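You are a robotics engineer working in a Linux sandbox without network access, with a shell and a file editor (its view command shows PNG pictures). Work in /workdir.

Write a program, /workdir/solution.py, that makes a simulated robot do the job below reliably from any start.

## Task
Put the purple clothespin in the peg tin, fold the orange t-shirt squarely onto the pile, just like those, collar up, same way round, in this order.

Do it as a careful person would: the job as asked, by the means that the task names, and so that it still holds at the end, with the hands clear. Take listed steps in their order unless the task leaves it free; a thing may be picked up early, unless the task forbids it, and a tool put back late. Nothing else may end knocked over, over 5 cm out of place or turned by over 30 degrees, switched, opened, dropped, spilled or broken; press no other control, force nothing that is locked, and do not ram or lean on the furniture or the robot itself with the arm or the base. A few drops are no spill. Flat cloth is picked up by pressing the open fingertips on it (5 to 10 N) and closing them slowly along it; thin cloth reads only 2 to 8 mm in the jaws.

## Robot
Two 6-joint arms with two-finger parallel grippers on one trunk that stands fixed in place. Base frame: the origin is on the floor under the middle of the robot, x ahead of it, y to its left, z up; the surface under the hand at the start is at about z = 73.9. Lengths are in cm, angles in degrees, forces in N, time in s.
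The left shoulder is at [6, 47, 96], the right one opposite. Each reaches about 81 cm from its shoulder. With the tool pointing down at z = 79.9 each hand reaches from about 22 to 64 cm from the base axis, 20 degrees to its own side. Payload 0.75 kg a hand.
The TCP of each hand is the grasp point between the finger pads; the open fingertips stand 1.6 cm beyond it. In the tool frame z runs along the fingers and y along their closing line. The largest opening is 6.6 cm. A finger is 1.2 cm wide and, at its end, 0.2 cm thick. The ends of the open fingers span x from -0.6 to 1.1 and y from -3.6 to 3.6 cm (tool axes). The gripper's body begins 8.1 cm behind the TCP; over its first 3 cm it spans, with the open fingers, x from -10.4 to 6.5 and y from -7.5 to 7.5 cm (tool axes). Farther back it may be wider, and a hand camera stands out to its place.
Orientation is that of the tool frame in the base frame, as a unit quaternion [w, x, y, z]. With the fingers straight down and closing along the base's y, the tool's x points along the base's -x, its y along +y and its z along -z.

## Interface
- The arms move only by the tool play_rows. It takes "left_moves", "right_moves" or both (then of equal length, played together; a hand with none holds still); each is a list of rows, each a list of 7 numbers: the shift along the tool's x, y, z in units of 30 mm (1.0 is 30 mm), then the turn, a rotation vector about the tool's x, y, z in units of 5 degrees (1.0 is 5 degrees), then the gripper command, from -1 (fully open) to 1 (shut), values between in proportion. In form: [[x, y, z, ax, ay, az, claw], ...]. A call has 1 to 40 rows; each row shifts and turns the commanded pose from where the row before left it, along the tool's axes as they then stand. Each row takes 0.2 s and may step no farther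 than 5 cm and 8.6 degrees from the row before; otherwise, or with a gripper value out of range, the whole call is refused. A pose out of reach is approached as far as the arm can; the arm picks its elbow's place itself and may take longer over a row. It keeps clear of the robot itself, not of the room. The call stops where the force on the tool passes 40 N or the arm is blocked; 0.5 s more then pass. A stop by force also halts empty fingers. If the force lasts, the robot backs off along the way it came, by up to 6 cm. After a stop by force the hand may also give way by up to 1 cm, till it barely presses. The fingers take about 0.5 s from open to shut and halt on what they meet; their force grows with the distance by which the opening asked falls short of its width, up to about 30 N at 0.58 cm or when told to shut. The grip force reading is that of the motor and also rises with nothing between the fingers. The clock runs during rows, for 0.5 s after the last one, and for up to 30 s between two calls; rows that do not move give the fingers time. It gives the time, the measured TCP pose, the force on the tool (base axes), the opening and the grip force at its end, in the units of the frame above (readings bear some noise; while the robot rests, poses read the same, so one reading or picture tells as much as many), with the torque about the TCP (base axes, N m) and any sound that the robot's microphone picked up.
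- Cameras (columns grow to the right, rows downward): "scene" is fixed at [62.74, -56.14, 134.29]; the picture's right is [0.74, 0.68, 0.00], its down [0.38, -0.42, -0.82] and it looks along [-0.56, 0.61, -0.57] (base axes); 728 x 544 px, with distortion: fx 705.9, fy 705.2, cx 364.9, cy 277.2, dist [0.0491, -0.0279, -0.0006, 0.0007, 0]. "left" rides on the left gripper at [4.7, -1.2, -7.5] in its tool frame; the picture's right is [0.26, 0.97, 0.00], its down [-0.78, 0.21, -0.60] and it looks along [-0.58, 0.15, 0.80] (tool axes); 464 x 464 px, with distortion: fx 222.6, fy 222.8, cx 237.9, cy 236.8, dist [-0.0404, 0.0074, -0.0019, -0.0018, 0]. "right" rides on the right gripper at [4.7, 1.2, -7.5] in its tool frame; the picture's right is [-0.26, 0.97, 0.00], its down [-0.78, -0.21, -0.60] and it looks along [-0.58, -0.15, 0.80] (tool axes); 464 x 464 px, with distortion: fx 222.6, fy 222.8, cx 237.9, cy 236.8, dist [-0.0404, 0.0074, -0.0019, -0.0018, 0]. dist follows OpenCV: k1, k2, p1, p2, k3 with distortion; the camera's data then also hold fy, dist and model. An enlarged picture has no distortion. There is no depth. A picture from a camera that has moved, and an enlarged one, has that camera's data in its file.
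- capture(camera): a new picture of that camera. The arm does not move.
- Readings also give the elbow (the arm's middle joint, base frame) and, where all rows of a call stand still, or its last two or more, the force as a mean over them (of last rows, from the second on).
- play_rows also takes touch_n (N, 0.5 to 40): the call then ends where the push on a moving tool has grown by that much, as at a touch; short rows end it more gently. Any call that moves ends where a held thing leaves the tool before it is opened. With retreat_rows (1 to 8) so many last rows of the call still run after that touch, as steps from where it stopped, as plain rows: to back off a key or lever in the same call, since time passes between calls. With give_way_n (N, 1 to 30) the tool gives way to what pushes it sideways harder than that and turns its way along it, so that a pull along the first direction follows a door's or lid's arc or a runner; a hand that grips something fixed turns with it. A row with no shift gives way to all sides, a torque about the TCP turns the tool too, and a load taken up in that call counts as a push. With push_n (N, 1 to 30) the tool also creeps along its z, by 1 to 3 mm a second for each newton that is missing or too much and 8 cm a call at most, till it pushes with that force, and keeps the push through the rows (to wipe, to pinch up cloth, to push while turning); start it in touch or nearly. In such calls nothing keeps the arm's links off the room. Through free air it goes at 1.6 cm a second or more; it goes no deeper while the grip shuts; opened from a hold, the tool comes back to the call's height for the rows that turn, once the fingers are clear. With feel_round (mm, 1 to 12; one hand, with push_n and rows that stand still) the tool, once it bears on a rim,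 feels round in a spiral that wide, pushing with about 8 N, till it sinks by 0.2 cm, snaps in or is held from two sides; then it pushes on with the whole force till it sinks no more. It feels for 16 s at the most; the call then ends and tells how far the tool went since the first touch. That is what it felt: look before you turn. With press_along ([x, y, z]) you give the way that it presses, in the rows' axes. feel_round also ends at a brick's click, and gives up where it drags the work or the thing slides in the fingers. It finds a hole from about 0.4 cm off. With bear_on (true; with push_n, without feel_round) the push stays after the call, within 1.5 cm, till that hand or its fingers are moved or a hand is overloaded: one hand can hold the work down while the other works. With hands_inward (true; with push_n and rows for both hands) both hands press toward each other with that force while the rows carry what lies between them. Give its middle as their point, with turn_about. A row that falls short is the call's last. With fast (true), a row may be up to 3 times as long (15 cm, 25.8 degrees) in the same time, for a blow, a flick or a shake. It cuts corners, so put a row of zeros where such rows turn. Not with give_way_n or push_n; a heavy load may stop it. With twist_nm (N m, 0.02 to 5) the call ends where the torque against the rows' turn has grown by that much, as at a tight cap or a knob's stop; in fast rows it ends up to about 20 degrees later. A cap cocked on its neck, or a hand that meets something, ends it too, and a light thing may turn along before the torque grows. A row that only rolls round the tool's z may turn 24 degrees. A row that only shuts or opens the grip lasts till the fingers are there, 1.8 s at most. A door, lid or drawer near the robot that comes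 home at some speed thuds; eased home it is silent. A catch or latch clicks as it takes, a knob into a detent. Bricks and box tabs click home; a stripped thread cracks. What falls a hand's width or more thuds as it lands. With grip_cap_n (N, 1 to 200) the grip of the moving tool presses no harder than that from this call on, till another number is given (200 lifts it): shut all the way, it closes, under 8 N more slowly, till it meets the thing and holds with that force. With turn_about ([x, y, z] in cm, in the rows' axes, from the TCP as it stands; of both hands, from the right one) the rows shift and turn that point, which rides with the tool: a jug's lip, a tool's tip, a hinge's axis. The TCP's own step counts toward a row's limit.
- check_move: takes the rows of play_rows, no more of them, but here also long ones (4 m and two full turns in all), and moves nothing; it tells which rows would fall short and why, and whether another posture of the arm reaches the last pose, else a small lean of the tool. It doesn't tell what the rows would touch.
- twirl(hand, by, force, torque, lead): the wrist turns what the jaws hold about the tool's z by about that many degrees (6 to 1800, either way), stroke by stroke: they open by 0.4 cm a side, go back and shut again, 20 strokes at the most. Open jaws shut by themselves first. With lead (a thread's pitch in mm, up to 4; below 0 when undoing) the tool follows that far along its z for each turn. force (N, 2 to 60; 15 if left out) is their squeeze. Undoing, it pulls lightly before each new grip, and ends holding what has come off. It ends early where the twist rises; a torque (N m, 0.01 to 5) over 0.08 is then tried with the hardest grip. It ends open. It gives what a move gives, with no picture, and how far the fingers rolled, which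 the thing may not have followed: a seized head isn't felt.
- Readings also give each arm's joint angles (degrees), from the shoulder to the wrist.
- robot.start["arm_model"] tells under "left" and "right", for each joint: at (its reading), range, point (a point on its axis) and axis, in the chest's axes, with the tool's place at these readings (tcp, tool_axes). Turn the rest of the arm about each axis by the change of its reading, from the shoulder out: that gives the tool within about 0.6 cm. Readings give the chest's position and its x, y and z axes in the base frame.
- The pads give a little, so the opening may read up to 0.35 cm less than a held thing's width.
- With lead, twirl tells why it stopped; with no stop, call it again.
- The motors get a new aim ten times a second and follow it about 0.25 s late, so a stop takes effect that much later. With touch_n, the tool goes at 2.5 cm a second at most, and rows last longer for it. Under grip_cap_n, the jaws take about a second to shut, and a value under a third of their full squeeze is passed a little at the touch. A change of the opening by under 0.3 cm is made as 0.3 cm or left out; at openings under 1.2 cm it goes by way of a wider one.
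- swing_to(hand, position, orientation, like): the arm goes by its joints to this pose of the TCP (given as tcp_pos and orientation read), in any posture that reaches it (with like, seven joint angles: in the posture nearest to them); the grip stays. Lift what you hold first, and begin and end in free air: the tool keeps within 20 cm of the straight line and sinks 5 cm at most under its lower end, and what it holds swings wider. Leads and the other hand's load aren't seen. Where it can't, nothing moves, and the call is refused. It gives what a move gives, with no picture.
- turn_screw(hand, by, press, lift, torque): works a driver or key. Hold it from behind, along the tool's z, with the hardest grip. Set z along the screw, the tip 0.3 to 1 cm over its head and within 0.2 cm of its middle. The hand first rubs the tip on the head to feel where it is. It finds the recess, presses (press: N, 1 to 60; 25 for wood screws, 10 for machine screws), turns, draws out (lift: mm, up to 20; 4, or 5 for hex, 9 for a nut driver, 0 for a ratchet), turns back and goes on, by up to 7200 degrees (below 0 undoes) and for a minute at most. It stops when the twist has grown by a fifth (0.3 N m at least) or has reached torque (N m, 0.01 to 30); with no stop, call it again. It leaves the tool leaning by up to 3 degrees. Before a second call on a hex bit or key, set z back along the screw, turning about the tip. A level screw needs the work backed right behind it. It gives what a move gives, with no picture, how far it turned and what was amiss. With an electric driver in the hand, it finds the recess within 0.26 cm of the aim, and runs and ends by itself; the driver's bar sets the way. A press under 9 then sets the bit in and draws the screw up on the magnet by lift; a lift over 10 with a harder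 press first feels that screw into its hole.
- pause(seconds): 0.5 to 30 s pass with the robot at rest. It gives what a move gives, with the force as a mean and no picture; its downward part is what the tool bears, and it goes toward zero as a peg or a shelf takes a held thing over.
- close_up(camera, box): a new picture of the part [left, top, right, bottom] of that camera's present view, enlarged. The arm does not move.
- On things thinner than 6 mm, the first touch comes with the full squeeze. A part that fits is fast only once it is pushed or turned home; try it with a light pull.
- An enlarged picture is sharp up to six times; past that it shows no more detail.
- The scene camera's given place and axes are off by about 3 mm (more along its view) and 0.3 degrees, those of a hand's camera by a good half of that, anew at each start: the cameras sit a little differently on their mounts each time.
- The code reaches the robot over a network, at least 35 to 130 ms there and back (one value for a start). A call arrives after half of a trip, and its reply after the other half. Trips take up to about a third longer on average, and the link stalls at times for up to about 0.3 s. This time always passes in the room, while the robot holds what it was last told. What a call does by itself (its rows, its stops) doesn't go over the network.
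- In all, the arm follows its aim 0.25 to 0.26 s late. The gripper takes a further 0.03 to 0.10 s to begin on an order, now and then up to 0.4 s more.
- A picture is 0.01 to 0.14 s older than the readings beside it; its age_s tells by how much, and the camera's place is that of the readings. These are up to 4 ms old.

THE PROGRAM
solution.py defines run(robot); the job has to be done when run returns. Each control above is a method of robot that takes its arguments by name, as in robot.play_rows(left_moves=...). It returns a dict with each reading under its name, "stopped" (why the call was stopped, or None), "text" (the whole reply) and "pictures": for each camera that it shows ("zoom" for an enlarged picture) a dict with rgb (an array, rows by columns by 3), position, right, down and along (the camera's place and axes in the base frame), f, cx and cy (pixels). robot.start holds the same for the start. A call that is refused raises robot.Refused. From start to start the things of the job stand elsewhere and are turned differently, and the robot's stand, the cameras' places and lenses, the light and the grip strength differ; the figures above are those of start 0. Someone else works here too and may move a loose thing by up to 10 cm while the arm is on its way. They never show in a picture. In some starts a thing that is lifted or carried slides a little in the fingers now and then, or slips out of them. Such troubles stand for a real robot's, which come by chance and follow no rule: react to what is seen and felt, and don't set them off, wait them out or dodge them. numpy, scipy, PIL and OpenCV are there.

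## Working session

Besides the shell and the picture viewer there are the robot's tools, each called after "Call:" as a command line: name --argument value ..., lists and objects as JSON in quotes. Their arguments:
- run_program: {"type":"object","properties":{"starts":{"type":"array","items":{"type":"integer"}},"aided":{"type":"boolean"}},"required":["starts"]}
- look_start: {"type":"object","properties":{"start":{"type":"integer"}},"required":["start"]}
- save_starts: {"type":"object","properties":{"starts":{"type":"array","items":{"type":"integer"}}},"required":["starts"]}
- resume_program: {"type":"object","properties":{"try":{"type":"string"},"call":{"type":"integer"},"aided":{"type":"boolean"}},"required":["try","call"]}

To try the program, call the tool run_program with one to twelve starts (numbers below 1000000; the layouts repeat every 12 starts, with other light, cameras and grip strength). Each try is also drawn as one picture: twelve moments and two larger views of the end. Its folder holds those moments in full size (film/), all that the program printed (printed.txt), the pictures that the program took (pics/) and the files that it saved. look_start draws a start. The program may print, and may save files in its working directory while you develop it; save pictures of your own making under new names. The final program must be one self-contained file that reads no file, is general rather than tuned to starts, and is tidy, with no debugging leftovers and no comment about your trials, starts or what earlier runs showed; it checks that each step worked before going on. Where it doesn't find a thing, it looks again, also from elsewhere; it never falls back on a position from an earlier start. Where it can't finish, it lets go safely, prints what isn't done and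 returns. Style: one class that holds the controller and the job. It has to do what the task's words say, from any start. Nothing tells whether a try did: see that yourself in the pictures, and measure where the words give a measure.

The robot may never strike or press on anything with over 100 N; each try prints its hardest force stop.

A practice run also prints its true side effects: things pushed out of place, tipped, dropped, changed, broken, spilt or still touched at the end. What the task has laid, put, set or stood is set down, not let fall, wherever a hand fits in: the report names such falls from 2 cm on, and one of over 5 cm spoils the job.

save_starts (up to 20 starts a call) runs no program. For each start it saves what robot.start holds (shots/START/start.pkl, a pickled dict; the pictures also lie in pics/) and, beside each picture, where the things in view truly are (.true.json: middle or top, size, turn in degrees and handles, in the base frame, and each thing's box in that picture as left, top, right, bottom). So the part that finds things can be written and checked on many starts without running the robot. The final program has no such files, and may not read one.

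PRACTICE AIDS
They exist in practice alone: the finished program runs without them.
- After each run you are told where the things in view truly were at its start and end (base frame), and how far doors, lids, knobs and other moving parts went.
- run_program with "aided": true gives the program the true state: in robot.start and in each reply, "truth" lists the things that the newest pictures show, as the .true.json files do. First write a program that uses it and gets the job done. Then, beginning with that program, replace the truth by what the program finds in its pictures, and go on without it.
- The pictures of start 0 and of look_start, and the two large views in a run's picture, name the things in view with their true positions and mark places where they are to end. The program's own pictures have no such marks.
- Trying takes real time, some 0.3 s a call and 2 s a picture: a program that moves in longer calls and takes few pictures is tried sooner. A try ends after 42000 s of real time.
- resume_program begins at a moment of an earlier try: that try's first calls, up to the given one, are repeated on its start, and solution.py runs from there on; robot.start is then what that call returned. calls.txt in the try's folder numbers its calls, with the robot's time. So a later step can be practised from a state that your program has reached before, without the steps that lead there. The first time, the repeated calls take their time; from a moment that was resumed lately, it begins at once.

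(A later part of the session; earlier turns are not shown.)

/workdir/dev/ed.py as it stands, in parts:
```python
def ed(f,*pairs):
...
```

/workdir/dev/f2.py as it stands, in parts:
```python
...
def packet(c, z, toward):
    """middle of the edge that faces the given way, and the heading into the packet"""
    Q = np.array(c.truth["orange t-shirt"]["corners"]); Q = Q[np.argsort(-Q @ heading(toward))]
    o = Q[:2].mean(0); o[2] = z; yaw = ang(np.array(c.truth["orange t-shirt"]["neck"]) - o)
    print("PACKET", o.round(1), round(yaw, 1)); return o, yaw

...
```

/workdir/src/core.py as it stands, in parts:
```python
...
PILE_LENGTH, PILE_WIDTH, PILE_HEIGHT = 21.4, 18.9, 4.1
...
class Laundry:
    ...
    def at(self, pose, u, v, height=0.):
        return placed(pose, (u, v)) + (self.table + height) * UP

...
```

```bash
cd /workdir && sed -n 1,420p src/c_job.py
```

```text
    # ------------------------------------------------------------ folding

    def see_pile(self):
        hand = HAND[-self.free]
        for _ in range(3):
            views = [self.look_down(hand, self.pile, 24)]
            found = patches(views[0], "pile", self.table + PILE_HEIGHT, 100, 700)
            points = found[0] if found else self.find("pile", PILE_HEIGHT, 100, 700)
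            middle, _, yaw = cv2.minAreaRect(points[:, :2].astype(np.float32))
            guess = [*middle, wrapped(yaw, 90), PILE_LENGTH, PILE_WIDTH]
            views.append(self.look_down(hand, guess, 13))
            self.pile, _, covered, _ = fit(views, "pile", packet_outline, guess, [3, 3, 10, .3, .3],
                                           [self.table + PILE_HEIGHT - 1], 4)
            if covered > .6:
                return
        raise RuntimeError("the pile cannot be made out")

    def see_flat_shirt(self):
        """Find the spread shirt; its known outline also shows how the hand cameras squint."""
        views = self.survey()
        found = [patch for view in views for patch in patches(view, "shirt", self.table, 300, 3000)[:1]]
        if not found:
            found = [self.find("shirt", 0, 300, 3000)]
            views = [self.view(camera) for camera in (*SIDE, "scene")]
        middle = np.percentile(np.vstack(found), [2, 98], axis=0).mean(0)
        self.shirt, errors, covered, _ = fit(views, "shirt", shirt_outline, [middle[0] - 22, middle[1], 0],
                                             [8, 8, 15], [self.table + .2], 11)
        if covered < .5:
            raise RuntimeError("the t-shirt does not lie spread out")
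        for hand, error in zip(SIDE, errors):
            arm = Rotation.from_euler("z", azimuth(hand, self.tip(hand)), degrees=True)
            self.squint[hand] = self.squint.get(hand, 0) + arm.inv().apply(error)

    def see_shirt(self, guess, views=None):
        """Update the shirt's shape; False if it does not lie folded as the guess has it."""
        spread = [4, 4, 8] + [1e-3, .8, .8] * (len(guess) // 3 - 1)
        self.shirt, _, covered, beyond = fit(views or self.survey(), "shirt", shirt_outline, guess, spread,
                                             [self.table + .5], least_x=0 if len(guess) == 3 else 26)
        return covered > .5 and beyond < .08 and np.all(abs(self.shirt[3:].reshape(-1, 3)[:, 1:] - 8.3) < 3.5)

    def slide(self, goal, u, lead=0.):
        """Draw the whole shirt along the table under one fingertip, till its hem is at goal."""
        shift = np.r_[np.subtract(goal, self.shirt[:2]), 0.]
        way = shift / np.linalg.norm(shift)
        start = self.at(self.shirt, u, 0) + lead * way
        hand = HAND[1 if (start + shift / 2)[1] > 0 else -1]
        farthest = max(start, start + shift, key=lambda p: np.linalg.norm(p - SHOULDER[hand]))
        turn = reaching(hand, farthest, tool(-40 * SIDE[hand]), 2)
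        self.move({hand: [(start + 6 * UP, turn, 1.3), (start + 1.8 * UP,)]})
        self.press([hand])
        end = self.aim[hand][0] * UP + self.tip(hand) * LEVEL + shift + 1.6 * way
        self.move({hand: [(end,)]}, step=1.2, **self.pushing([hand], 3))
        if not self.see_shirt(np.r_[goal, self.shirt[2:]]):
            raise RuntimeError("the t-shirt rumpled as it was slid")

    def pinch(self, grips, outline, gap, overhang=.7):
        """Pinch up the cloth's edge; grips gives (landmark, edge point, outward heading, turn) per hand.

        Gives the height at which each hand felt the table, or None if one came up empty.
        """
        shift = {hand: np.zeros(3) for hand in grips}

        def stop(hand, height):
            _, edge, out, turn = grips[hand]
            across = turn.apply([0, 1, 0])
            across *= np.sign(across @ heading(out))
            beyond = overhang if across[2] < -.06 or overhang > 1 else -.3
            return edge + shift[hand] + (beyond - deeper) * heading(out) - across * gap / 2 + height * UP, turn

        def look(hand, search):
            landmark, edge, out, _ = grips[hand]
            seen = landmark_shift(self.picture(hand), outline + shift[hand], landmark + shift[hand], search)
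            shift[hand] += heading(out) * (seen @ heading(out)) if landmark is edge else seen

        empty = list(grips)
        for deeper in (0., .6, 1.):
            self.move({h: [(*stop(h, 7), 6.), stop(h, 3)] for h in empty}, rest=1, grip_cap_n=200)
            for hand in empty:
                look(hand, 3.5)
            astray = empty
            for _ in range(3):
                self.move({h: [(*stop(h, 1.5), gap)] for h in astray})
                self.settle({h: stop(h, 1.5)[0] for h in astray}, LEVEL)
                self.press(astray, 6)
                for hand in astray:
                    shift[hand][2] += self.tip(hand)[2] - stop(hand, 0)[0][2]
                    look(hand, 1.5)
                misses = {h: self.tip(h) - stop(h, 0)[0] for h in astray}
                astray = [h for h, miss in misses.items()
                          if abs(miss @ heading(grips[h][2])) > .6 or np.linalg.norm(miss) > 1.1]
                if not astray:
                    break
            self.play({h: [(*self.aim[h], 0.)] * 2 for h in empty}, **self.pushing(empty, 6))
            self.move({h: [(self.tip(h) + 2.4 * UP,)] for h in empty}, step=1)
            empty = [h for h in grips if not self.holds(h)]
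            if not empty:
                return {hand: shift[hand][2] for hand in grips}
            gap += .5
        self.let_go({hand: 1.5 * heading(grips[hand][2]) for hand in grips}, 2.5)
        return None

    def lay_side_over(self, side, goal, lifts):
        """Take that side's sleeve and hem, draw the shirt to goal and turn the side in."""
        shirt, out = self.shirt, self.shirt[2] + 90 * side
        sleeve, hem = HAND[side], HAND[-side]
        held = {sleeve: (33.6, 24.8, 14.4, lifts[0]), hem: (2.2, 14.4, 5.6, lifts[1])}

        def upright(hand, tip, yaw):
            return tool(yaw, 15 if hand == sleeve else -.35 * base_lean(tip), yaw)

        def grip(hand, landmark, u, v):
            edge, inner = self.at(shirt, u, v * side), self.at(shirt, u, (v - 1) * side)
            turn = leaned(upright(hand, edge, shirt[2]), 10, out + 180)
            turn = reaching(hand, inner, turn, .7, shirt[2] if hand == sleeve else None)
            return self.at(shirt, landmark[0], landmark[1] * side), edge, out, turn

        def stop(hand, pose, v, height):
            tip = self.at(pose, held[hand][0], v * side, height + felt[hand])
            return tip, reaching(hand, tip, upright(hand, tip, pose[2]), 1.2)

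        def drawn(hand, share):
            _, v, _, lift = held[hand]
            return stop(hand, shirt[:3] + share * (goal - shirt[:3]), v - .115 * lift**1.5, lift)

        def swung(hand, angle):
            _, v, radius, _ = held[hand]
            across, up, _ = radius * heading(angle)
            return stop(hand, goal, v - radius + across, 1.5 + .8 * up)

        felt = self.pinch({sleeve: grip(sleeve, FLAT_SIDE[3], 34, 25.3), hem: grip(hem, FLAT_SIDE[0], 1.8, 16.65)},
                          shirt_outline(shirt), 3.3)
        if felt is None:
            return
        self.move({h: [drawn(h, share) for share in np.linspace(0, 1, 6)] for h in held}, step=2.5)
        if self.holds(*held):
            self.settle({h: drawn(h, 1)[0] for h in held}, tries=1)
            angles = range(60 if lifts[1] < 5 else 90, 181, 15)
            if self.carry({h: [swung(h, angle) for angle in angles] for h in held}, angles.index(150)):
                self.settle({h: swung(h, 180)[0] for h in held})
                self.let_go({h: -2.8 * side * heading(goal[2] + 90) for h in held})
                return
            self.move({h: [swung(h, angle) for angle in (45, 0)] for h in held}, step=2.5)
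        self.move({h: [(self.aim[h][0] * LEVEL + (self.table + 2) * UP + heading(out),)] for h in held}, step=2)
        self.let_go({h: 2 * heading(out) for h in held}, 2.)

    def fold_side(self, side, goal, lifts):
        """Fold one side in. The far hand reaches its hem corner only with the shirt off centre."""
        goal = np.r_[goal, 0.]
        for _ in range(3):
            flat = len(self.shirt) == 3
            start = [np.clip(self.shirt[0], 24, 25.5), -side * (10 if flat else 7.5)]
            if (np.linalg.norm(start - self.shirt[:2]) > 2) if flat else (self.shirt[1] * side > -4.5):
                self.slide(start, *((23.3, 13) if flat else (20, 0)))
            before = self.shirt
            self.lay_side_over(side, goal, lifts)
            views = self.survey()
            if self.see_shirt(np.r_[goal, before[3:], side, 8.3, 9.3], views):
                return
            if not self.see_shirt(np.r_[(goal + before[:3]) / 2, before[3:]], views):
                break
        raise RuntimeError("a side of the t-shirt does not lie folded in")

    def fold_first_side(self):
        self.pile = np.r_[self.find("pile", PILE_HEIGHT, 100, 700).mean(0)[:2], 0.]
        self.free = 1 if self.pile[1] < 0 else -1
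        self.see_flat_shirt()
        self.see_pile()
        self.see_flat_shirt()
        room = -(np.vstack([tin_outline(self.tin[:2]), packet_outline(self.pile)])[:, 1] * self.free).max()
        goal = 24, -self.free * np.clip(room - 10, 6.5, 9)
        self.fold_side(-self.free, goal, (8.3, 3.6) if room > 26 else (12.5, 8.))

    def fold_second_side(self):
        self.fold_side(self.free, (20.5, 1.5 * self.free), (8.3, 3.6))

    def see_packet(self, guess, views, height=0.):
        """Update the folded shirt's shape; False if it is not a tidy oblong."""
        self.packet, _, covered, beyond = fit(views, "shirt", packet_outline, guess, [4, 4, 15, 1.5, 1.5],
                                              self.table + height + np.array([.8, 1.8]))
        return covered > .45 and beyond < .08 and np.all(abs(self.packet[3:] - self.pile[3:]) < 4)

    def lay_collar_over(self):
        """Take both shoulders, draw the hem clear of the robot, and roll them back low onto it."""
        shirt, yaw, slant = self.shirt, self.shirt[2], 38.

        def turned(hand, progress, tilt):
            side, out = SIDE[hand], slant * (1 - 2 * progress)
            return leaned(tool(yaw + side * (out + 90), 32, yaw + side * (out - 90)), tilt, yaw + side * out + 180)

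        def stop(hand, u, height, progress, tilt=0., v=0.):
            tip = self.at(shirt, u, v + SIDE[hand] * span / 2, height + felt[hand])
            return tip, reaching(hand, tip, turned(hand, progress, tilt))

        def ways(*stops):
            return {hand: [stop(hand, *s) for s in stops] for hand in SIDE}

        def grip(hand):
            side, width = SIDE[hand], np.clip(widths[hand][1], 8.3, 10.5)
            edge = self.at(shirt, 46.2 - .38 * width, (width - .6) * side)
            turn = reaching(hand, edge - heading(yaw), turned(hand, 0, 8), .5, yaw + side * (slant - 90))
            return self.at(shirt, 43.3, (width - 1.6) * side), edge, yaw + slant * side, turn

        widths = {HAND[round(side)]: widths for side, *widths in shirt[3:].reshape(-1, 3)}
        felt = self.pinch({hand: grip(hand) for hand in SIDE}, shirt_outline(shirt), 4.)
        if felt is None:
            return None
        span = np.linalg.norm(self.tip("left") - self.tip("right"))
        u = 31 - shirt[0]
        self.shirt = drawn = np.r_[placed(shirt, (u, 0))[:2], shirt[2:]]
        self.move(ways((42, 4, 0), (u + 37.5, 12.3, 0)), step=2.5, rest=1)
        if not (self.holds(*SIDE) and self.carry(ways((u + 34, 6.5, .2), (u + 25, 6, .5), (u + 15, 6.5, .8, -8),
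                                                      (u + 7, 9.5, 1, -10)), 3)):
            self.move(ways((u + 37, 2, 0)), step=2.5)
            self.let_go({h: 1.5 * heading(yaw + slant * s) for h, s in SIDE.items()}, 2.)
            return None
        corners = {h: self.at(drawn, 0, s * widths[h][0], .4) for h, s in SIDE.items()}
        hem = np.mean([corner + landmark_shift(self.picture(h), shirt_outline(drawn), corner, 5)
                       for h, corner in corners.items()], 0) - self.at(shirt, 0, 0)
        u, v = hem @ heading(yaw) - 3.8, hem @ heading(yaw + 90) - .5 * self.free
        self.carry(ways((u + 3.2, 9.5, 1, -12, v), (u + 1.2, 5.5, 1, -15, v), (u, 2.2, 1, -18, v)), 0)
        self.settle({h: stop(h, u, 2.2, 1, -18, v)[0] for h in SIDE})
        self.let_go({h: 2.4 * heading(yaw + (190 - slant) * s) for h, s in SIDE.items()}, 1.6)
        return np.r_[placed(shirt, (u + 9, v))[:2], yaw + 180, PILE_LENGTH, 18.3]

    def fold_in_half(self):
        for _ in range(3):
            neck = placed(self.shirt, (NECK, 0))[:2]
            if neck[0] + .7 * abs(neck[1]) > 66.5:
                self.slide(self.shirt[:2] + [63.5, 0] - neck, 20)
            guess = self.lay_collar_over()
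            views = self.survey()
            if guess is not None and self.see_packet(guess, views):
                return
            if not self.see_shirt(self.shirt, views):
                break
        raise RuntimeError("the t-shirt does not lie folded in half")

    # ------------------------------------------------------------ onto the pile

    def tow_round(self, x, yaw):
        """Pinch the fold and tow the packet through a U-turn; it follows like a trailer."""
        free, hand, packet, trail = self.free, HAND[self.free], self.packet, 15.5
        fold, course = self.at(packet, -packet[3] / 2, 0), wrapped(packet[2] + 180 - 90 * free) + 90 * free
        turn = reaching(hand, fold, leaned(tool(course - 90 * free), 8, course + 180))
        felt = self.pinch({hand: (fold, fold, course, turn)}, packet_outline(packet), 4.6, 1.4)
        if felt is None:
            return packet
        axle = self.tip(hand) * LEVEL - trail * heading(course) + (self.table + 3) * UP
        track = [(axle, course)]
        if course * free < 45 and x + 5 - axle[0] > 6:
            goal = axle + (x + 5 - axle[0]) * np.array([1, .45 * free, 0])
            track += zip(*curve(axle, course, goal, 45 * free, 7))
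        courses = np.linspace(track[-1][1], yaw + 180 * free, 18)
        for course in courses[1:]:
            track.append((track[-1][0] + 2 * np.radians(abs(courses[1] - courses[0])) * heading(course), course))
        self.move({hand: [(a + trail * heading(c), tool(c - 90 * free)) for a, c in track]}, step=3)
        course = angle_of(self.aim[hand][1].apply([-1, 0, 0])) + 90 * free
        middle = self.tip(hand) - 9 * heading(course)
        self.let_go({hand: 2 * heading(course)}, 2.)
        return np.r_[middle[:2], wrapped(course + 180), packet[3:]]

    def turn_packet(self):
        """Turn the packet the pile's way round and leave it where an easy arc leads to the pile."""
        self.see_pile()
        x = np.clip(placed(self.pile, (0, 22 * self.free))[0] - 4, 40, 47)
        bearing = angle_of(self.pile[:2] - [x, 12 * self.free]) + 90 * self.free
        yaw = np.clip(2 * bearing - self.pile[2] + 16 * self.free, -15, 15)
        for _ in range(3):
            guess = self.tow_round(x, yaw)
            if not self.see_packet(guess, self.survey()):
                break
            if abs(wrapped(self.packet[2] - yaw)) < 35:
                return
        raise RuntimeError("the folded t-shirt could not be turned round")

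    def scoop(self, hand, edge, yaw, depth):
        """Slide one finger under the packet's side and clamp all its layers."""
        inward, gap = heading(yaw - 90 * SIDE[hand]), 6.
        turn = reaching(hand, edge + (depth + 3) * inward + 2 * UP, tool(yaw, 40, angle_of(inward)), 1., yaw)
        across = turn.apply([0, 1, 0])
        across *= np.sign(across[2])
        tip = edge - 2 * inward + across * gap / 2
        self.move({hand: [(tip + 7 * UP, turn, gap), (tip + 1.8 * UP,)]}, rest=1)
        self.settle({hand: tip}, LEVEL)
        self.press([hand], 4)
        self.move({hand: [(self.aim[hand][0] + (depth + 2.5) * inward,)]}, step=.8, **self.pushing([hand], 3))
        tip = self.aim[hand][0]
        self.play({hand: [(tip - .42 * (gap - g) * across, turn, g) for g in (4.5, 3, 1.5, 0, 0)]})
        if self.holds(hand, width=.55):
            return True
        self.let_go({hand: -(depth + 2) * inward}, 3.)
        return False

    def track_to_pile(self, hand, goal):
        """The hand's places and the packet's yaws that bring it up square, in reach and clear of the tin."""
        start, trail = self.tip(hand) * LEVEL, 14.

        def track(crab, straight):
            first, last = self.packet[2] - crab, self.pile[2] - crab
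            axles, courses = curve(start - trail * heading(first), first,
                                   goal - (trail + straight) * heading(last), last, 16)
            return ([(axle + trail * heading(course), course + crab) for axle, course in zip(axles, courses)]
                    + [(goal - left * heading(last), last + crab) for left in (9.5, 6.5, 4.5, 2.4, 1.2, 0) if left < straight])

        def cost(choice):
            stops = track(*choice)
            reach = max(np.linalg.norm((tip - SHOULDER[hand])[:2]) for tip, _ in stops[6:])
            corners = np.array([placed([*tip[:2], yaw], (-14, v * self.free)) for tip, yaw in stops for v in (-3, 14)])
            room = outside(corners, tin_outline(self.tin[:2])).min()
            return max(reach - 68, 0) + max(2.5 - room, 0) + .05 * abs(choice[0]) - .2 * choice[1]

        longest = min(12, np.linalg.norm(goal - start) / 2)
        return track(*min(((crab * self.free, share * longest) for crab in range(86, 103, 4)
                           for share in (1, .8, .6)), key=cost))

    def tow_onto_pile(self, hand):
        """Tow the clamped packet to the pile, raise its front over the edge and lay it down."""
        free, packet = self.free, self.packet
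        offset = self.tip(hand) - self.at(packet, 0, 0)
        offset = np.array([offset @ heading(packet[2]) + .2, offset @ heading(packet[2] + 90) - .6 * free])
        goal, way = placed(self.pile, offset), []
        for tip, yaw in self.track_to_pile(hand, goal):
            front = placed([*tip[:2], yaw], [(u, -3 * free) for u in np.linspace(-14, 10, 7)])
            height = min(np.interp(outside(front, packet_outline(self.pile)).min(), [-3, 0, 5], [12.6, 11.5, 2.8]),
                         np.interp(np.linalg.norm(tip - goal), [0, 2.5, 6.5], [5.6, 9, 12.6]))
            way.append((tip + (self.table + height) * UP, tool(yaw, 20 if height < 4 else 3, yaw + 90 * free)))
        if self.carry({hand: way}):
            self.settle({hand: way[-1][0]}, tries=1)
        tip, turn = self.aim[hand]
        yaw = angle_of(turn.apply([-1, 0, 0]))
        out = heading(yaw - 90 * free)
        self.packet = np.r_[placed([*tip[:2], yaw], -offset)[:2], yaw, packet[3:]]
        self.move({hand: [(tip + (gap - 1) / 2 * out, None, gap) for gap in (2, 3.5, 5)]
                   + [(tip + 2 * out + 7 * UP,)]}, step=1.2)

    def stack_packet(self):
        hand = HAND[-self.free]
        self.park(HAND[self.free])
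        for _ in range(4):
            if np.linalg.norm(self.packet[:2] - self.pile[:2]) < 9:
                return
            if not self.see_packet(self.packet, [self.look_down(hand, self.packet, height) for height in (22, 11)]):
                break
            edge = self.at(self.packet, self.packet[3] / 2 - 8.3, -self.free * self.packet[4] / 2)
            edge[2] += PILE_HEIGHT * (outside(edge[None], packet_outline(self.pile))[0] < 2)
            if self.scoop(hand, edge, self.packet[2], 2.8):
                self.tow_onto_pile(hand)
        raise RuntimeError("the folded t-shirt could not be carried onto the pile")

    def pat(self, hand, spots):
        self.move({hand: [(self.at(self.pile, u, v, PILE_HEIGHT + height), tool(self.pile[2]), 2.5)
                          for u, v in spots for height in (7, .8, .8, 6.5)]}, step=1.6)

    def tug_fold(self, hand, fold, shift):
        """Pinch the middle of the fold and shift it; the packet swings round after it."""
        yaw = self.packet[2]
        grip = fold, fold, yaw + 180, tool(yaw - 90 * self.free)
        if self.pinch({hand: grip}, packet_outline(self.packet), 4.6, 1.4):
            tip = self.tip(hand) + shift * (1 + .5 / np.linalg.norm(shift)) + UP
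            self.move({hand: [(tip, tool(self.pile[2] - 90 * self.free))]}, step=.8)
            self.settle({hand: tip}, LEVEL)
            self.let_go({hand: -heading(yaw)}, 2.5)

    def square_up(self):
        """Pat down what was gripped, measure the shirt against the pile and put it straight."""
        hand, pile = HAND[-self.free], self.pile
        self.pat(hand, [(u, -6 * self.free) for u in (2.5, 6, -2)])
        for tugs_left in (2, 1, 0):
            tidy = self.see_packet(pile, [self.look_down(hand, pile, height) for height in (15, 24)], PILE_HEIGHT)
            fold = self.at(self.packet, -self.packet[3] / 2, 0, PILE_HEIGHT)
            shift = self.at(pile, -self.packet[3] / 2, 0, PILE_HEIGHT) - fold
            if not (tidy and tugs_left) or np.linalg.norm(shift) < .9:
                break
            self.tug_fold(hand, fold, shift)
            self.pat(hand, [(-8, 0)])
        sides = np.array([(.5, 0), (0, .5), (-.5, 0), (0, -.5)])
        misses = outside(placed(self.packet, sides * self.packet[3:]), packet_outline(pile))
        if not tidy or abs(misses).max() > 2.5 or abs(self.packet[2] - pile[2]) > 12:
            raise RuntimeError("the t-shirt does not lie square on the pile")

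    # ------------------------------------------------------------ the job

    def give_up(self):
        """Set down whatever is held and draw the hands clear."""
        for hand in SIDE:
            self.aim[hand] = self.pose(hand)
            if self.gap[hand] == 0 and self.holds(hand):
                self.press([hand])
                self.move({hand: [(None, None, 3.)]}, rest=2)
        self.rise(SIDE, 16)

    def steps(self):
        return [("putting the clothespin in the tin", self.put_peg_away),
                ("folding in the t-shirt's first side", self.fold_first_side),
                ("folding in its second side", self.fold_second_side),
                ("folding it in half", self.fold_in_half),
                ("turning it the pile's way round", self.turn_packet),
                ("laying it on the pile", self.stack_packet),
                ("making it smooth and square there", self.square_up)]

    def work(self):
        steps = self.steps()
        for number, (_, step) in enumerate(steps):
            try:
                step()
            except (RuntimeError, self.robot.Refused) as trouble:
                print(f"Stopped because {trouble}. Not done: " + "; ".join(name for name, _ in steps[number:]))
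                self.give_up()
                return


def run(robot):
    Laundry(robot).work()
```

```bash
cd /workdir && cat src/d_dev.py src/mk.py dev/ed.py dev/sq.py dev/ev.py; ls runs | tail -16
```

```text
# ---- development wrapper
import pickle, sys, time, base64, builtins, traceback
np.set_printoptions(suppress=True, precision=1, linewidth=250)
LOG = []; RAW = []
def log(*a): LOG.append(' '.join(' '.join(str(x) for x in a).split()))
def print(*a): log("PRINT", *a); builtins.print(*a)
_fit, _lm = fit, landmark_shift
def slim(v): return {k: (cv2.imencode(".jpg", v[k], [1, 97, cv2.IMWRITE_JPEG_SAMPLING_FACTOR, 0x111111])[1] if k == "rgb" else v[k]) for k in v if k not in ("shirt", "peg", "tin", "pile", "dark", "plain")}
def fit(views, thing, outline, guess, *a, **kw):
    r = _fit(views, thing, outline, guess, *a, **kw); log("FIT", thing, r[0], f"cov {r[2]:.2f} out {r[3]:.2f}", "guess", np.array(guess, float)[:3])
    RAW.append(("fit", dict(views=[slim(v) for v in views], thing=thing, outline=outline.__name__, guess=guess, args=a, kw=kw, res=r))); return r
def landmark_shift(p, outline, at, *a):
    r = _lm(p, outline, at, *a); log("LM", r[:2]); RAW.append(("lm", dict(p=slim(p), outline=outline, at=at, args=a, res=r))); return r
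class Spy:
    def __init__(s, robot): s.r = robot; s.start = robot.start; s.Refused = robot.Refused; s.n = BASE; s.job = None; s.t0 = time.time(); s.seen = {}
    def __getattr__(s, name):
        def call(**k):
            f = sys._getframe(1); names = []
            while f and f.f_code.co_name != "work": names.append(f.f_code.co_name); f = f.f_back
            names = [n for n in names if n not in ("play", "move", "<listcomp>", "<genexpr>", "go", "view", "picture")]
            r = getattr(s.r, name)(**k); s.n += 1; RAW.append((s.n, {a: b for a, b in r.items() if a != 'pictures'} | ({'pic': slim(r['pictures'][k['camera']])} if name == 'capture' else {})))
            t = f"{s.n} {'<'.join(names[:2])} {k.get('camera', '')} t={r.get('time_s', '')} {r.get('stopped') or ''}"
            if name == "play_rows":
                s.job.reading = r
                for h in SIDE:
                    if h + "_moves" in k:
                        p, R = s.job.pose(h); t += f" | {h[0]} {p} d={p - s.job.ends[h]} l={np.degrees(np.arccos(min(1, -R.apply(UP)[2]))):.0f} F={np.round(r[h + '_force']).astype(int)} g={r[h + '_finger_gap']}/{r[h + '_grasp_force']:.0f}"
                t += "".join(" !! " + x[:5] + x[51:130] for x in r["text"].split("\n") if "out of reach" in x)
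                t += " ".join(x for x in r["text"].split("\n") if "sound" in x.lower() or "heard" in x)
            log(t)
            for x in r.get("truth", []):
                if x["name"] == "orange t-shirt": d = f"mid {x['centre']} own {np.array(x['own_corners'])} neck {x['neck']} top {x['top_z']} Q {np.array(x['corners'])}"
                elif "centre" in x and "yaw" in x: d = f"{x['centre']} {x['yaw']}"
                else: continue
                key = x["name"] + (str(x["foot_top_z"][1] - x["foot_top_z"][0] > 2.25) if "folded" in x["name"] else "")
                if s.seen.get(key) != d: s.seen[key] = d; log("TRUE", x["name"], d)
            return r
        return call
class Dev(Laundry):
    def play(self, paths, **o):
        self.ends = {h: p[-1][0] for h, p in paths.items()}
        return super().play(paths, **o)
    def steps(self):
        def wrap(i, f):
            def go():
                STATES[i] = (self.robot.n, pickle.dumps({k: v for k, v in self.__dict__.items() if k not in ("robot", "ends")} | {"reading": {k: v for k, v in self.reading.items() if k not in ("pictures", "truth", "arm_model")}, "aim": {h: (a[0], a[1].as_quat()) for h, a in self.aim.items()}}))
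                log("STAGE", i, f.__name__, "call", self.robot.n, "table", round(self.table, 2), "squint", *self.squint.values(), f"w={time.time() - self.robot.t0:.0f}"); f()
            return go
        return [(n, wrap(i, f)) for i, (n, f) in enumerate(super().steps())][FIRST:LAST + 1]
STATES = {}
def run(robot):
    spy = Spy(robot); state = STATE and pickle.loads(base64.b64decode(STATE))
    if state: spy.start = state["reading"]
    job = spy.job = Dev(spy)
    if state: job.__dict__.update(state); job.aim = {h: (a[0], Rotation.from_quat(a[1])) for h, a in job.aim.items()}
    try: job.work()
    except Exception: print(traceback.format_exc()[-600:])
    finally:
        open("log.txt", "w").write("\n".join(LOG) + "\n"); pickle.dump(RAW, open("raw.pkl", "wb")); pickle.dump(STATES, open("states.pkl", "wb"))
"""mk.py final | mk.py dev [LAST] | mk.py RUN STAGE [LAST]"""
import sys,pickle,base64,os
a=sys.argv[1:]; S=''.join(open('/workdir/src/'+f).read() for f in('a_head.py','b_ctl.py','c_job.py'))
open('/workdir/src/core.py','w').write(S)
if a[0]!='final':
    S+=open('/workdir/src/d_dev.py').read()
    if a[0]=='dev': S+=f"BASE=0;FIRST=0;LAST={a[1] if a[1:] else 99};STATE=None\n"
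    else:
        n,st=pickle.load(open(f'/workdir/runs/{a[0]}/states.pkl','rb'))[int(a[1])]; print('resume at call',n)
        S+=f"BASE={n};FIRST={a[1]};LAST={a[2] if a[2:] else 99};STATE={base64.b64encode(st)!r}\n"
    if os.environ.get('X'): S+=open('/workdir/src/'+os.environ['X']).read()
open('/workdir/solution.py','w').write(S); compile(S,'s','exec')
def ed(f,*pairs):
    p='/workdir/src/'+f; s=open(p).read()
    for a,b in zip(pairs[::2],pairs[1::2]):
        if isinstance(a,tuple):
            i=s.index(a[0]); j=s.index(a[1],i+1); s=s[:i]+b+s[j:]
        else:
            assert s.count(a)==1,(s.count(a),a); s=s.replace(a,b)
    open(p,'w').write(s)
"""sq.py RUNNO: every fit of the last stage"""
from st import *
T=[]
for r in runs(sys.argv[1]):
    I=stage_items(r); t=p=None
    for k,v in I.get(6,[]):
        if isinstance(k,int): t=tr(v,'orange') or t; p=tr(v,'folded') or p
        if k=='fit' and v['thing']=='shirt':
            g=np.array(v['guess']); x=v['res'][0]; d=np.r_[x[:2]-g[:2],0]; o=f"{r[:3]}{r[9:]:>7} fit {d@core.heading(g[2]):4.1f} {d@core.heading(g[2]+90):4.1f} {x[2]-g[2]:5.1f} {x[3:]}"
            if t: Q=loc(t['corners'],p); Q=Q[np.argsort(np.arctan2(Q[:,1],Q[:,0]))]; o+=f" mid {loc(t['centre'],p)[:2]} neck {loc(t['neck'],p)[:2]} top {t['top_z']-p['foot_top_z'][1]:.1f} Q "+' '.join(f'{a:.1f},{b:.1f}' for a,b,_ in Q)
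            print(o); im=aligned(dec(v['views'][-1]),g,np.mean(v['args'][1]),320 if sys.argv[2:] else 266,16); cv2.putText(im,r,(3,14),0,.5,(0,0,255)); T.append(im)
sheet(T,5 if sys.argv[2:] else 6)
"""ev.py RUNNO : final views + truth in the pile's frame"""
import sys; sys.path[:0]=['/workdir/dev','/workdir/src']
from fv import *
import glob,os,re
np.set_printoptions(suppress=True,precision=1,linewidth=200)
def runs(no): return sorted((os.path.basename(d) for n in no.split(',') for d in glob.glob(f'/workdir/runs/{n}_*')),key=lambda r:(r[:3],int(r.split('start')[1])))
def tr(v,name):
    c=[t for t in v.get('truth',[]) if t['name'].startswith(name) and 'centre' in t]
    return max(c,key=lambda t:t['centre'][2]) if c else None
def loc(P,pile):
    th=pile['yaw']+90; d=np.array(P,float)-pile['centre']
    return np.stack([d@core.heading(th),d@core.heading(th+90),np.array(P)[...,2]-pile['foot_top_z'][1]],-1)
def aligned(v,pose,z,px=400,half=17):
    a,b=np.mgrid[half:-half:px*1j,half:-half:px*1j]
    X=core.placed(pose,np.dstack([a,b]))+[0,0,z]
    return core.sample(v,v['rgb'],X)
if __name__=='__main__':
    T=[]
    for r in runs(sys.argv[1]):
        W=raw(r); R=[v for k,v in W if isinstance(k,int)]; F=[f for k,f in W if k=='fit']
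        s=[tr(v,'orange') for v in R if tr(v,'orange')]; p=[tr(v,'folded') for v in R if tr(v,'folded')]
        if s and p:
            s=s[-1];p=p[-1]; Q=loc(s['corners'],p); Q=Q[np.argsort(np.arctan2(Q[:,1],Q[:,0]))]
            print(r[4:],'mid',loc(s['centre'],p),'neck',loc(s['neck'],p)[:2],'top',round(s['top_z']-p['foot_top_z'][1],1),'Q',*Q[:,:2])
        im=aligned(dec(F[-1]['views'][-1]),F[-1]['guess'],np.mean(F[-1]['args'][1])); cv2.putText(im,r,(3,14),0,.5,(0,0,255)); T.append(im)
    sheet(T,4)
040_start116
041_start116
042_start116
043_start1200
043_start1201
043_start1202
043_start1203
043_start1204
043_start1205
043_start1206
043_start1207
043_start1208
043_start1209
043_start1210
043_start1211
044_start1204
```

```bash
cd /workdir/dev && python3 sq.py 043 2>&1 | tail -40
```

```text
043   1200 fit  0.5  0.5  -9.0 [19.6 16.9] mid [0.1 0.3] neck [11.5 -1.7] top 3.7 Q -10.6,-5.4 9.0,-10.8 12.0,7.0 -8.3,10.7
043   1201 fit -0.2  0.1  -0.7 [19.5 17.6] mid [-0.3  0.2] neck [10.8 -0.5] top 3.3 Q -10.3,-7.9 10.0,-10.2 10.1,10.3 -10.1,9.0
043   1202 fit  0.1  0.4  -6.6 [19.8 17.3] mid [-0.6  0.6] neck [ 9.6 -1.1] top 3.8 Q -9.6,-6.3 7.8,-8.6 11.0,8.5 -9.8,10.2
043   1203 fit  0.8  0.1   0.1 [19.8 16.6] mid [ 0.5 -0. ] neck [11.4 -0.2] top 3.5 Q -9.2,-8.1 10.6,-7.7 11.5,9.0 -9.2,8.3
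043   1204 fit  1.3  1.7 -12.0 [18.7 17.8] mid [1.4 1.3] neck [11.9 -1.9] top 3.5 Q -9.3,-5.1 10.3,-9.6 13.4,7.7 -6.2,12.6
043   1205 fit -0.4 -0.5  -6.6 [20.7 16.9] mid [-1.3 -0.5] neck [10.8 -1.5] top 4.0 Q -11.9,-6.7 9.0,-9.9 10.7,7.4 -10.1,9.1
043   1206 fit  0.7  1.3  -8.0 [19.2 17.2] mid [0.4 1.1] neck [12.1 -0.9] top 3.7 Q -10.3,-5.4 9.4,-9.8 13.5,7.4 -8.5,11.8
043   1207 fit  0.3  0.6  -3.5 [20.1 17.6] mid [-0.1  0.6] neck [11.2  0.1] top 3.2 Q -10.2,-7.1 10.4,-8.7 11.3,8.5 -10.0,10.0
043   1208 fit -0.2 -0.0   4.8 [20.2 17.3] mid [-0.6  0.2] neck [10.6  1.6] top 3.8 Q -9.9,-8.9 9.9,-6.5 9.9,10.2 -11.6,7.4
043   1209 fit -1.0  0.2  -4.0 [19.7 19. ] mid [-1.7  0. ] neck [ 9.8 -1.6] top 4.0 Q -10.8,-8.3 8.6,-11.0 9.3,9.4 -10.7,10.6
043   1210 fit -0.4 -1.2   2.4 [19.4 17. ] mid [-0.3 -1.2] neck [ 9.9 -0.5] top 3.9 Q -10.2,-9.4 11.0,-9.1 10.3,8.5 -11.0,6.7
043   1211 fit  0.1  0.3  -4.8 [19.6 17.4] mid [-0.2  0.6] neck [11.  -0.9] top 4.4 Q -10.6,-7.0 7.9,-9.2 11.5,8.1 -10.0,10.0
```

```bash
cd /workdir/dev && cat yw.py; python3 yw.py 043 2>&1 | tail -14; cat x16.py; python3 x16.py 043 | tail -14
```

```text
from st import *
def qyaw(t,near):
    Q=np.array(t['corners'])[:,:2]; e=np.roll(Q,-1,0)-Q
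    return near+np.mean(core.wrapped(core.angle_of(e.T)-near,90))
for r in runs(sys.argv[1]):
    I=stage_items(r); W=raw(r); F=[f for k,f in W if k=='fit']
    if 6 not in I: continue
    pile=[f for f in F if f['thing']=='pile'][-1]['res'][0]; p0=[v for k,v in I[4] if k=='fit'][-1]['res'][0]; p1=F[-1]['res'][0]
    R=[v for k,v in W if isinstance(k,int)]; tp=[tr(v,'folded') for v in R if tr(v,'folded')][-1]
    t0=[tr(v,'orange') for k,v in I[4] if isinstance(k,int) and tr(v,'orange')][-1]; t1=[tr(v,'orange') for v in R if tr(v,'orange')][-1]
    b=core.angle_of(pile[:2]-p0[:2])+90; ty=tp['yaw']+90
    d=np.r_[p1[:2]-pile[:2],0]; e=np.r_[pile[:2]-tp['centre'][:2],0]
    ax=lambda t: core.angle_of(np.array(t['neck'])-t['centre'])
    print(f"{r:12} start {p0[2]:5.1f} (Q {qyaw(t0,p0[2]):5.1f} ax {ax(t0):5.1f}) bear {b:5.1f} dist {np.linalg.norm(pile[:2]-p0[:2]):.0f} pile {pile[2]:5.1f} ({ty:3.0f}) err fit {p1[2]-pile[2]:5.1f} Q {qyaw(t1,ty)-ty:5.1f} ax {ax(t1)-ty:5.1f} off {d@core.heading(ty):4.1f} {d@core.heading(ty+90):4.1f} size {p0[3:]} {p1[3:]} pileerr {e@core.heading(ty):4.1f} {e@core.heading(ty+90):4.1f}")
043_start1200 start  11.4 (Q  10.4 ax  11.1) bear  13.6 dist 50 pile  18.7 ( 18) err fit  -9.0 Q -10.8 ax -10.1 off  0.5  0.5 size [20.8 17.2] [19.6 16.9] pileerr -0.2 -0.0
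043_start1201 start  14.5 (Q  12.2 ax  11.5) bear   6.4 dist 56 pile -19.9 (-21) err fit  -0.7 Q  -0.9 ax  -3.5 off -0.2  0.1 size [20.4 18.6] [19.5 17.6] pileerr -0.3  0.2
043_start1202 start  15.6 (Q  16.7 ax  14.0) bear  11.5 dist 61 pile -31.3 (-32) err fit  -6.6 Q  -5.5 ax  -9.1 off  0.1  0.4 size [20.6 16.6] [19.8 17.3] pileerr -0.7 -0.0
043_start1203 start  14.3 (Q  14.2 ax  14.4) bear  14.9 dist 51 pile  17.2 ( 16) err fit   0.1 Q  -0.1 ax  -1.1 off  0.7  0.1 size [21.6 17.2] [19.8 16.6] pileerr -0.3 -0.3
043_start1204 start  11.2 (Q  10.4 ax   8.3) bear  12.9 dist 52 pile  17.4 ( 16) err fit -12.0 Q -11.7 ax -16.5 off  1.2  1.7 size [21.  17.8] [18.7 17.8] pileerr -0.6  0.1
043_start1205 start   7.8 (Q   6.8 ax   7.7) bear  19.9 dist 39 pile   7.7 (  4) err fit  -6.6 Q  -6.4 ax  -4.5 off -0.4 -0.5 size [21.7 17.3] [20.7 16.9] pileerr -0.6 -0.3
043_start1206 start   6.6 (Q   5.8 ax   7.8) bear  18.8 dist 52 pile  25.5 ( 24) err fit  -8.0 Q -10.8 ax  -9.8 off  0.7  1.3 size [22.  17.2] [19.2 17.2] pileerr -0.7  0.4
043_start1207 start   8.4 (Q   8.7 ax   9.6) bear   7.1 dist 51 pile  -1.7 ( -3) err fit  -3.5 Q  -3.0 ax  -2.6 off  0.3  0.6 size [21.2 17.1] [20.1 17.6] pileerr -0.5  0.1
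043_start1208 start  13.7 (Q  13.6 ax  16.2) bear  12.6 dist 50 pile  -5.3 ( -8) err fit   4.8 Q   5.2 ax   7.0 off -0.2 -0.0 size [21.4 16.8] [20.2 17.3] pileerr -0.6  0.1
043_start1209 start   8.0 (Q   7.9 ax   4.8) bear  10.5 dist 56 pile  -9.9 (-10) err fit  -4.0 Q  -3.4 ax  -8.0 off -1.0  0.2 size [21.2 19.8] [19.7 19. ] pileerr -0.2  0.4
043_start1210 start   8.6 (Q   8.2 ax   9.0) bear  14.3 dist 55 pile  11.3 ( 10) err fit   2.4 Q   2.6 ax   3.6 off -0.4 -1.2 size [20.5 17.5] [19.4 17. ] pileerr -0.6 -0.7
043_start1211 start  11.2 (Q  11.0 ax   9.4) bear   9.1 dist 62 pile   4.1 (  3) err fit  -4.8 Q  -6.5 ax  -7.6 off  0.1  0.3 size [21.4 17.9] [19.6 17.4] pileerr -0.5 -0.0
from st import *
from core import *
class J(Laundry):
    def __init__(s): pass
    def tip(s,h): return s.t
for r in runs(sys.argv[1]):
    I=stage_items(r); F=[f for k,f in raw(r) if k=='fit']
    pile=[f for f in F if f['thing']=='pile'][-1]['res'][0]; p0=[v for k,v in I[4] if k=='fit'][-1]['res'][0]; tin=[f for f in F if f['thing']=='tin'][-1]['res'][0]
    j=J(); j.free=1; j.packet=p0; j.pile=pile; j.tin=tin; j.t=placed(p0,(3,-5.)); tr_=j.track_to_pile('right',placed(pile,(3,-5.)))
    T=np.array([t for t,_ in tr_]); c=np.array([y for _,y in tr_]); d=np.linalg.norm(T[:,:2]-[6,-47],axis=1)
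    cl=min(outside(np.r_[tin,0][None],packet_outline([*placed([*t[:2],q],(-3,5))[:2],q,21.5,18]))[0]-5.2 for t,q in zip(T,c))
    print(r,p0[:3],pile[:3],'crab %.0f straight %.0f xmax %.0f reach %.0f tinclear %.1f'%(pile[2]-angle_of(T[-1]-T[-2]),np.linalg.norm(T[15]-T[-1]),T[:,0].max(),d.max(),cl),c[[0,3,7,11,13,14,15]].round())
043_start1200 [36.1  8.5 11.4] [ 47.9 -40.2  18.7] crab 98 straight 12 xmax 52 reach 60 tinclear 3.2 [14. 20. 24. 23. 22. 20. 19.]
043_start1201 [43.9  9.6 14.5] [ 50.2 -45.9 -19.9] crab 86 straight 12 xmax 62 reach 66 tinclear 6.0 [ 18.  24.  22.   8.  -5. -12. -20.]
043_start1202 [43.1  9.1 15.6] [ 55.3 -51.1 -31.3] crab 86 straight 10 xmax 71 reach 68 tinclear 7.0 [ 21.  31.  30.  12.  -8. -19. -31.]
043_start1203 [42.8 12.4 14.3] [ 55.8 -36.6  17.2] crab 90 straight 12 xmax 60 reach 67 tinclear 3.6 [14. 13. 12. 14. 15. 16. 17.]
043_start1204 [37.1  5.8 11.2] [ 48.5 -44.5  17.4] crab 102 straight 12 xmax 53 reach 59 tinclear 2.7 [16. 26. 31. 29. 24. 21. 17.]
043_start1205 [42.9  7.7  7.8] [ 56.  -28.5   7.7] crab 86 straight 12 xmax 60 reach 64 tinclear 5.0 [12. 21. 25. 21. 15. 12.  8.]
043_start1206 [35.5  8.7  6.6] [ 52.2 -40.2  25.5] crab 90 straight 12 xmax 57 reach 59 tinclear 4.2 [ 7.  7. 11. 17. 21. 23. 26.]
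043_start1207 [41.8  8.5  8.4] [ 48.2 -42.4  -1.7] crab 86 straight 12 xmax 51 reach 63 tinclear 6.2 [ 9. 10.  9.  5.  2.  0. -2.]
043_start1208 [43.6 12.6 13.7] [ 54.5 -36.6  -5.3] crab 86 straight 12 xmax 60 reach 69 tinclear 8.9 [17. 23. 23. 14.  5.  0. -5.]
043_start1209 [43.6 11.9  8. ] [ 53.8 -43.7  -9.9] crab 86 straight 12 xmax 61 reach 67 tinclear 7.1 [ 12.  20.  21.  11.   2.  -4. -10.]
043_start1210 [43.9  9.5  8.6] [ 57.3 -43.4  11.3] crab 86 straight 12 xmax 61 reach 65 tinclear 6.1 [ 9.  9.  9. 10. 11. 11. 11.]
043_start1211 [44.   6.5 11.2] [ 53.8 -55.2   4.1] crab 90 straight 12 xmax 57 reach 63 tinclear 3.7 [12. 14. 13. 10.  8.  6.  4.]
```

```bash
cd /workdir/dev && python3 - <<'E'
from ed import ed
ed('c_job.py',
"max(2.5 - room, 0)","max(1.8 - room, 0)",
"for crab in range(86, 103, 4)","for crab in range(83, 100, 4)",
"""            shift = self.at(pile, -self.packet[3] / 2, 0, PILE_HEIGHT) - fold
            if not (tidy and tugs_left) or np.linalg.norm(shift) < .9:""",
"""            shift = self.at(pile, .4 - pile[3] / 2, 0, PILE_HEIGHT) - fold
            if not (tidy and tugs_left) or np.linalg.norm(shift) < 1.6 - .3 * tugs_left:""",
"abs(self.packet[2] - pile[2]) > 12:","abs(self.packet[2] - pile[2]) > 9:")
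E
cd .. && python3 src/mk.py dev && cd dev && python3 x16.py 043; ls ../runs/043_start1200; cat ../runs/043_start1200/printed.txt | head
```

```text
043_start1200 [36.1  8.5 11.4] [ 47.9 -40.2  18.7] crab 95 straight 12 xmax 52 reach 60 tinclear 2.6 [13. 15. 18. 19. 19. 19. 19.]
043_start1201 [43.9  9.6 14.5] [ 50.2 -45.9 -19.9] crab 83 straight 12 xmax 60 reach 66 tinclear 5.8 [ 17.  20.  17.   4.  -7. -13. -20.]
043_start1202 [43.1  9.1 15.6] [ 55.3 -51.1 -31.3] crab 83 straight 12 xmax 71 reach 68 tinclear 6.7 [ 21.  30.  29.  10.  -9. -20. -31.]
043_start1203 [42.8 12.4 14.3] [ 55.8 -36.6  17.2] crab 91 straight 12 xmax 60 reach 67 tinclear 4.3 [14. 14. 14. 15. 16. 17. 17.]
043_start1204 [37.1  5.8 11.2] [ 48.5 -44.5  17.4] crab 99 straight 12 xmax 53 reach 58 tinclear 2.2 [14. 21. 26. 24. 22. 20. 17.]
043_start1205 [42.9  7.7  7.8] [ 56.  -28.5   7.7] crab 83 straight 12 xmax 60 reach 64 tinclear 4.3 [10. 16. 19. 16. 13. 10.  8.]
043_start1206 [35.5  8.7  6.6] [ 52.2 -40.2  25.5] crab 87 straight 12 xmax 57 reach 59 tinclear 2.2 [ 5.  3.  5. 12. 18. 22. 26.]
043_start1207 [41.8  8.5  8.4] [ 48.2 -42.4  -1.7] crab 83 straight 12 xmax 51 reach 63 tinclear 5.4 [ 8.  5.  3.  0. -1. -1. -2.]
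043_start1208 [43.6 12.6 13.7] [ 54.5 -36.6  -5.3] crab 83 straight 12 xmax 59 reach 68 tinclear 8.3 [16. 19. 17.  9.  3. -1. -5.]
043_start1209 [43.6 11.9  8. ] [ 53.8 -43.7  -9.9] crab 83 straight 12 xmax 59 reach 67 tinclear 6.4 [ 11.  16.  16.   7.  -0.  -5. -10.]
043_start1210 [43.9  9.5  8.6] [ 57.3 -43.4  11.3] crab 83 straight 12 xmax 61 reach 65 tinclear 4.3 [ 7.  4.  3.  6.  8. 10. 11.]
043_start1211 [44.   6.5 11.2] [ 53.8 -55.2   4.1] crab 87 straight 12 xmax 57 reach 63 tinclear 2.9 [11. 10.  8.  6.  5.  5.  4.]
calls.txt
film
film.png
log.txt
pics
printed.txt
raw.pkl
solution.py
states.pkl
```

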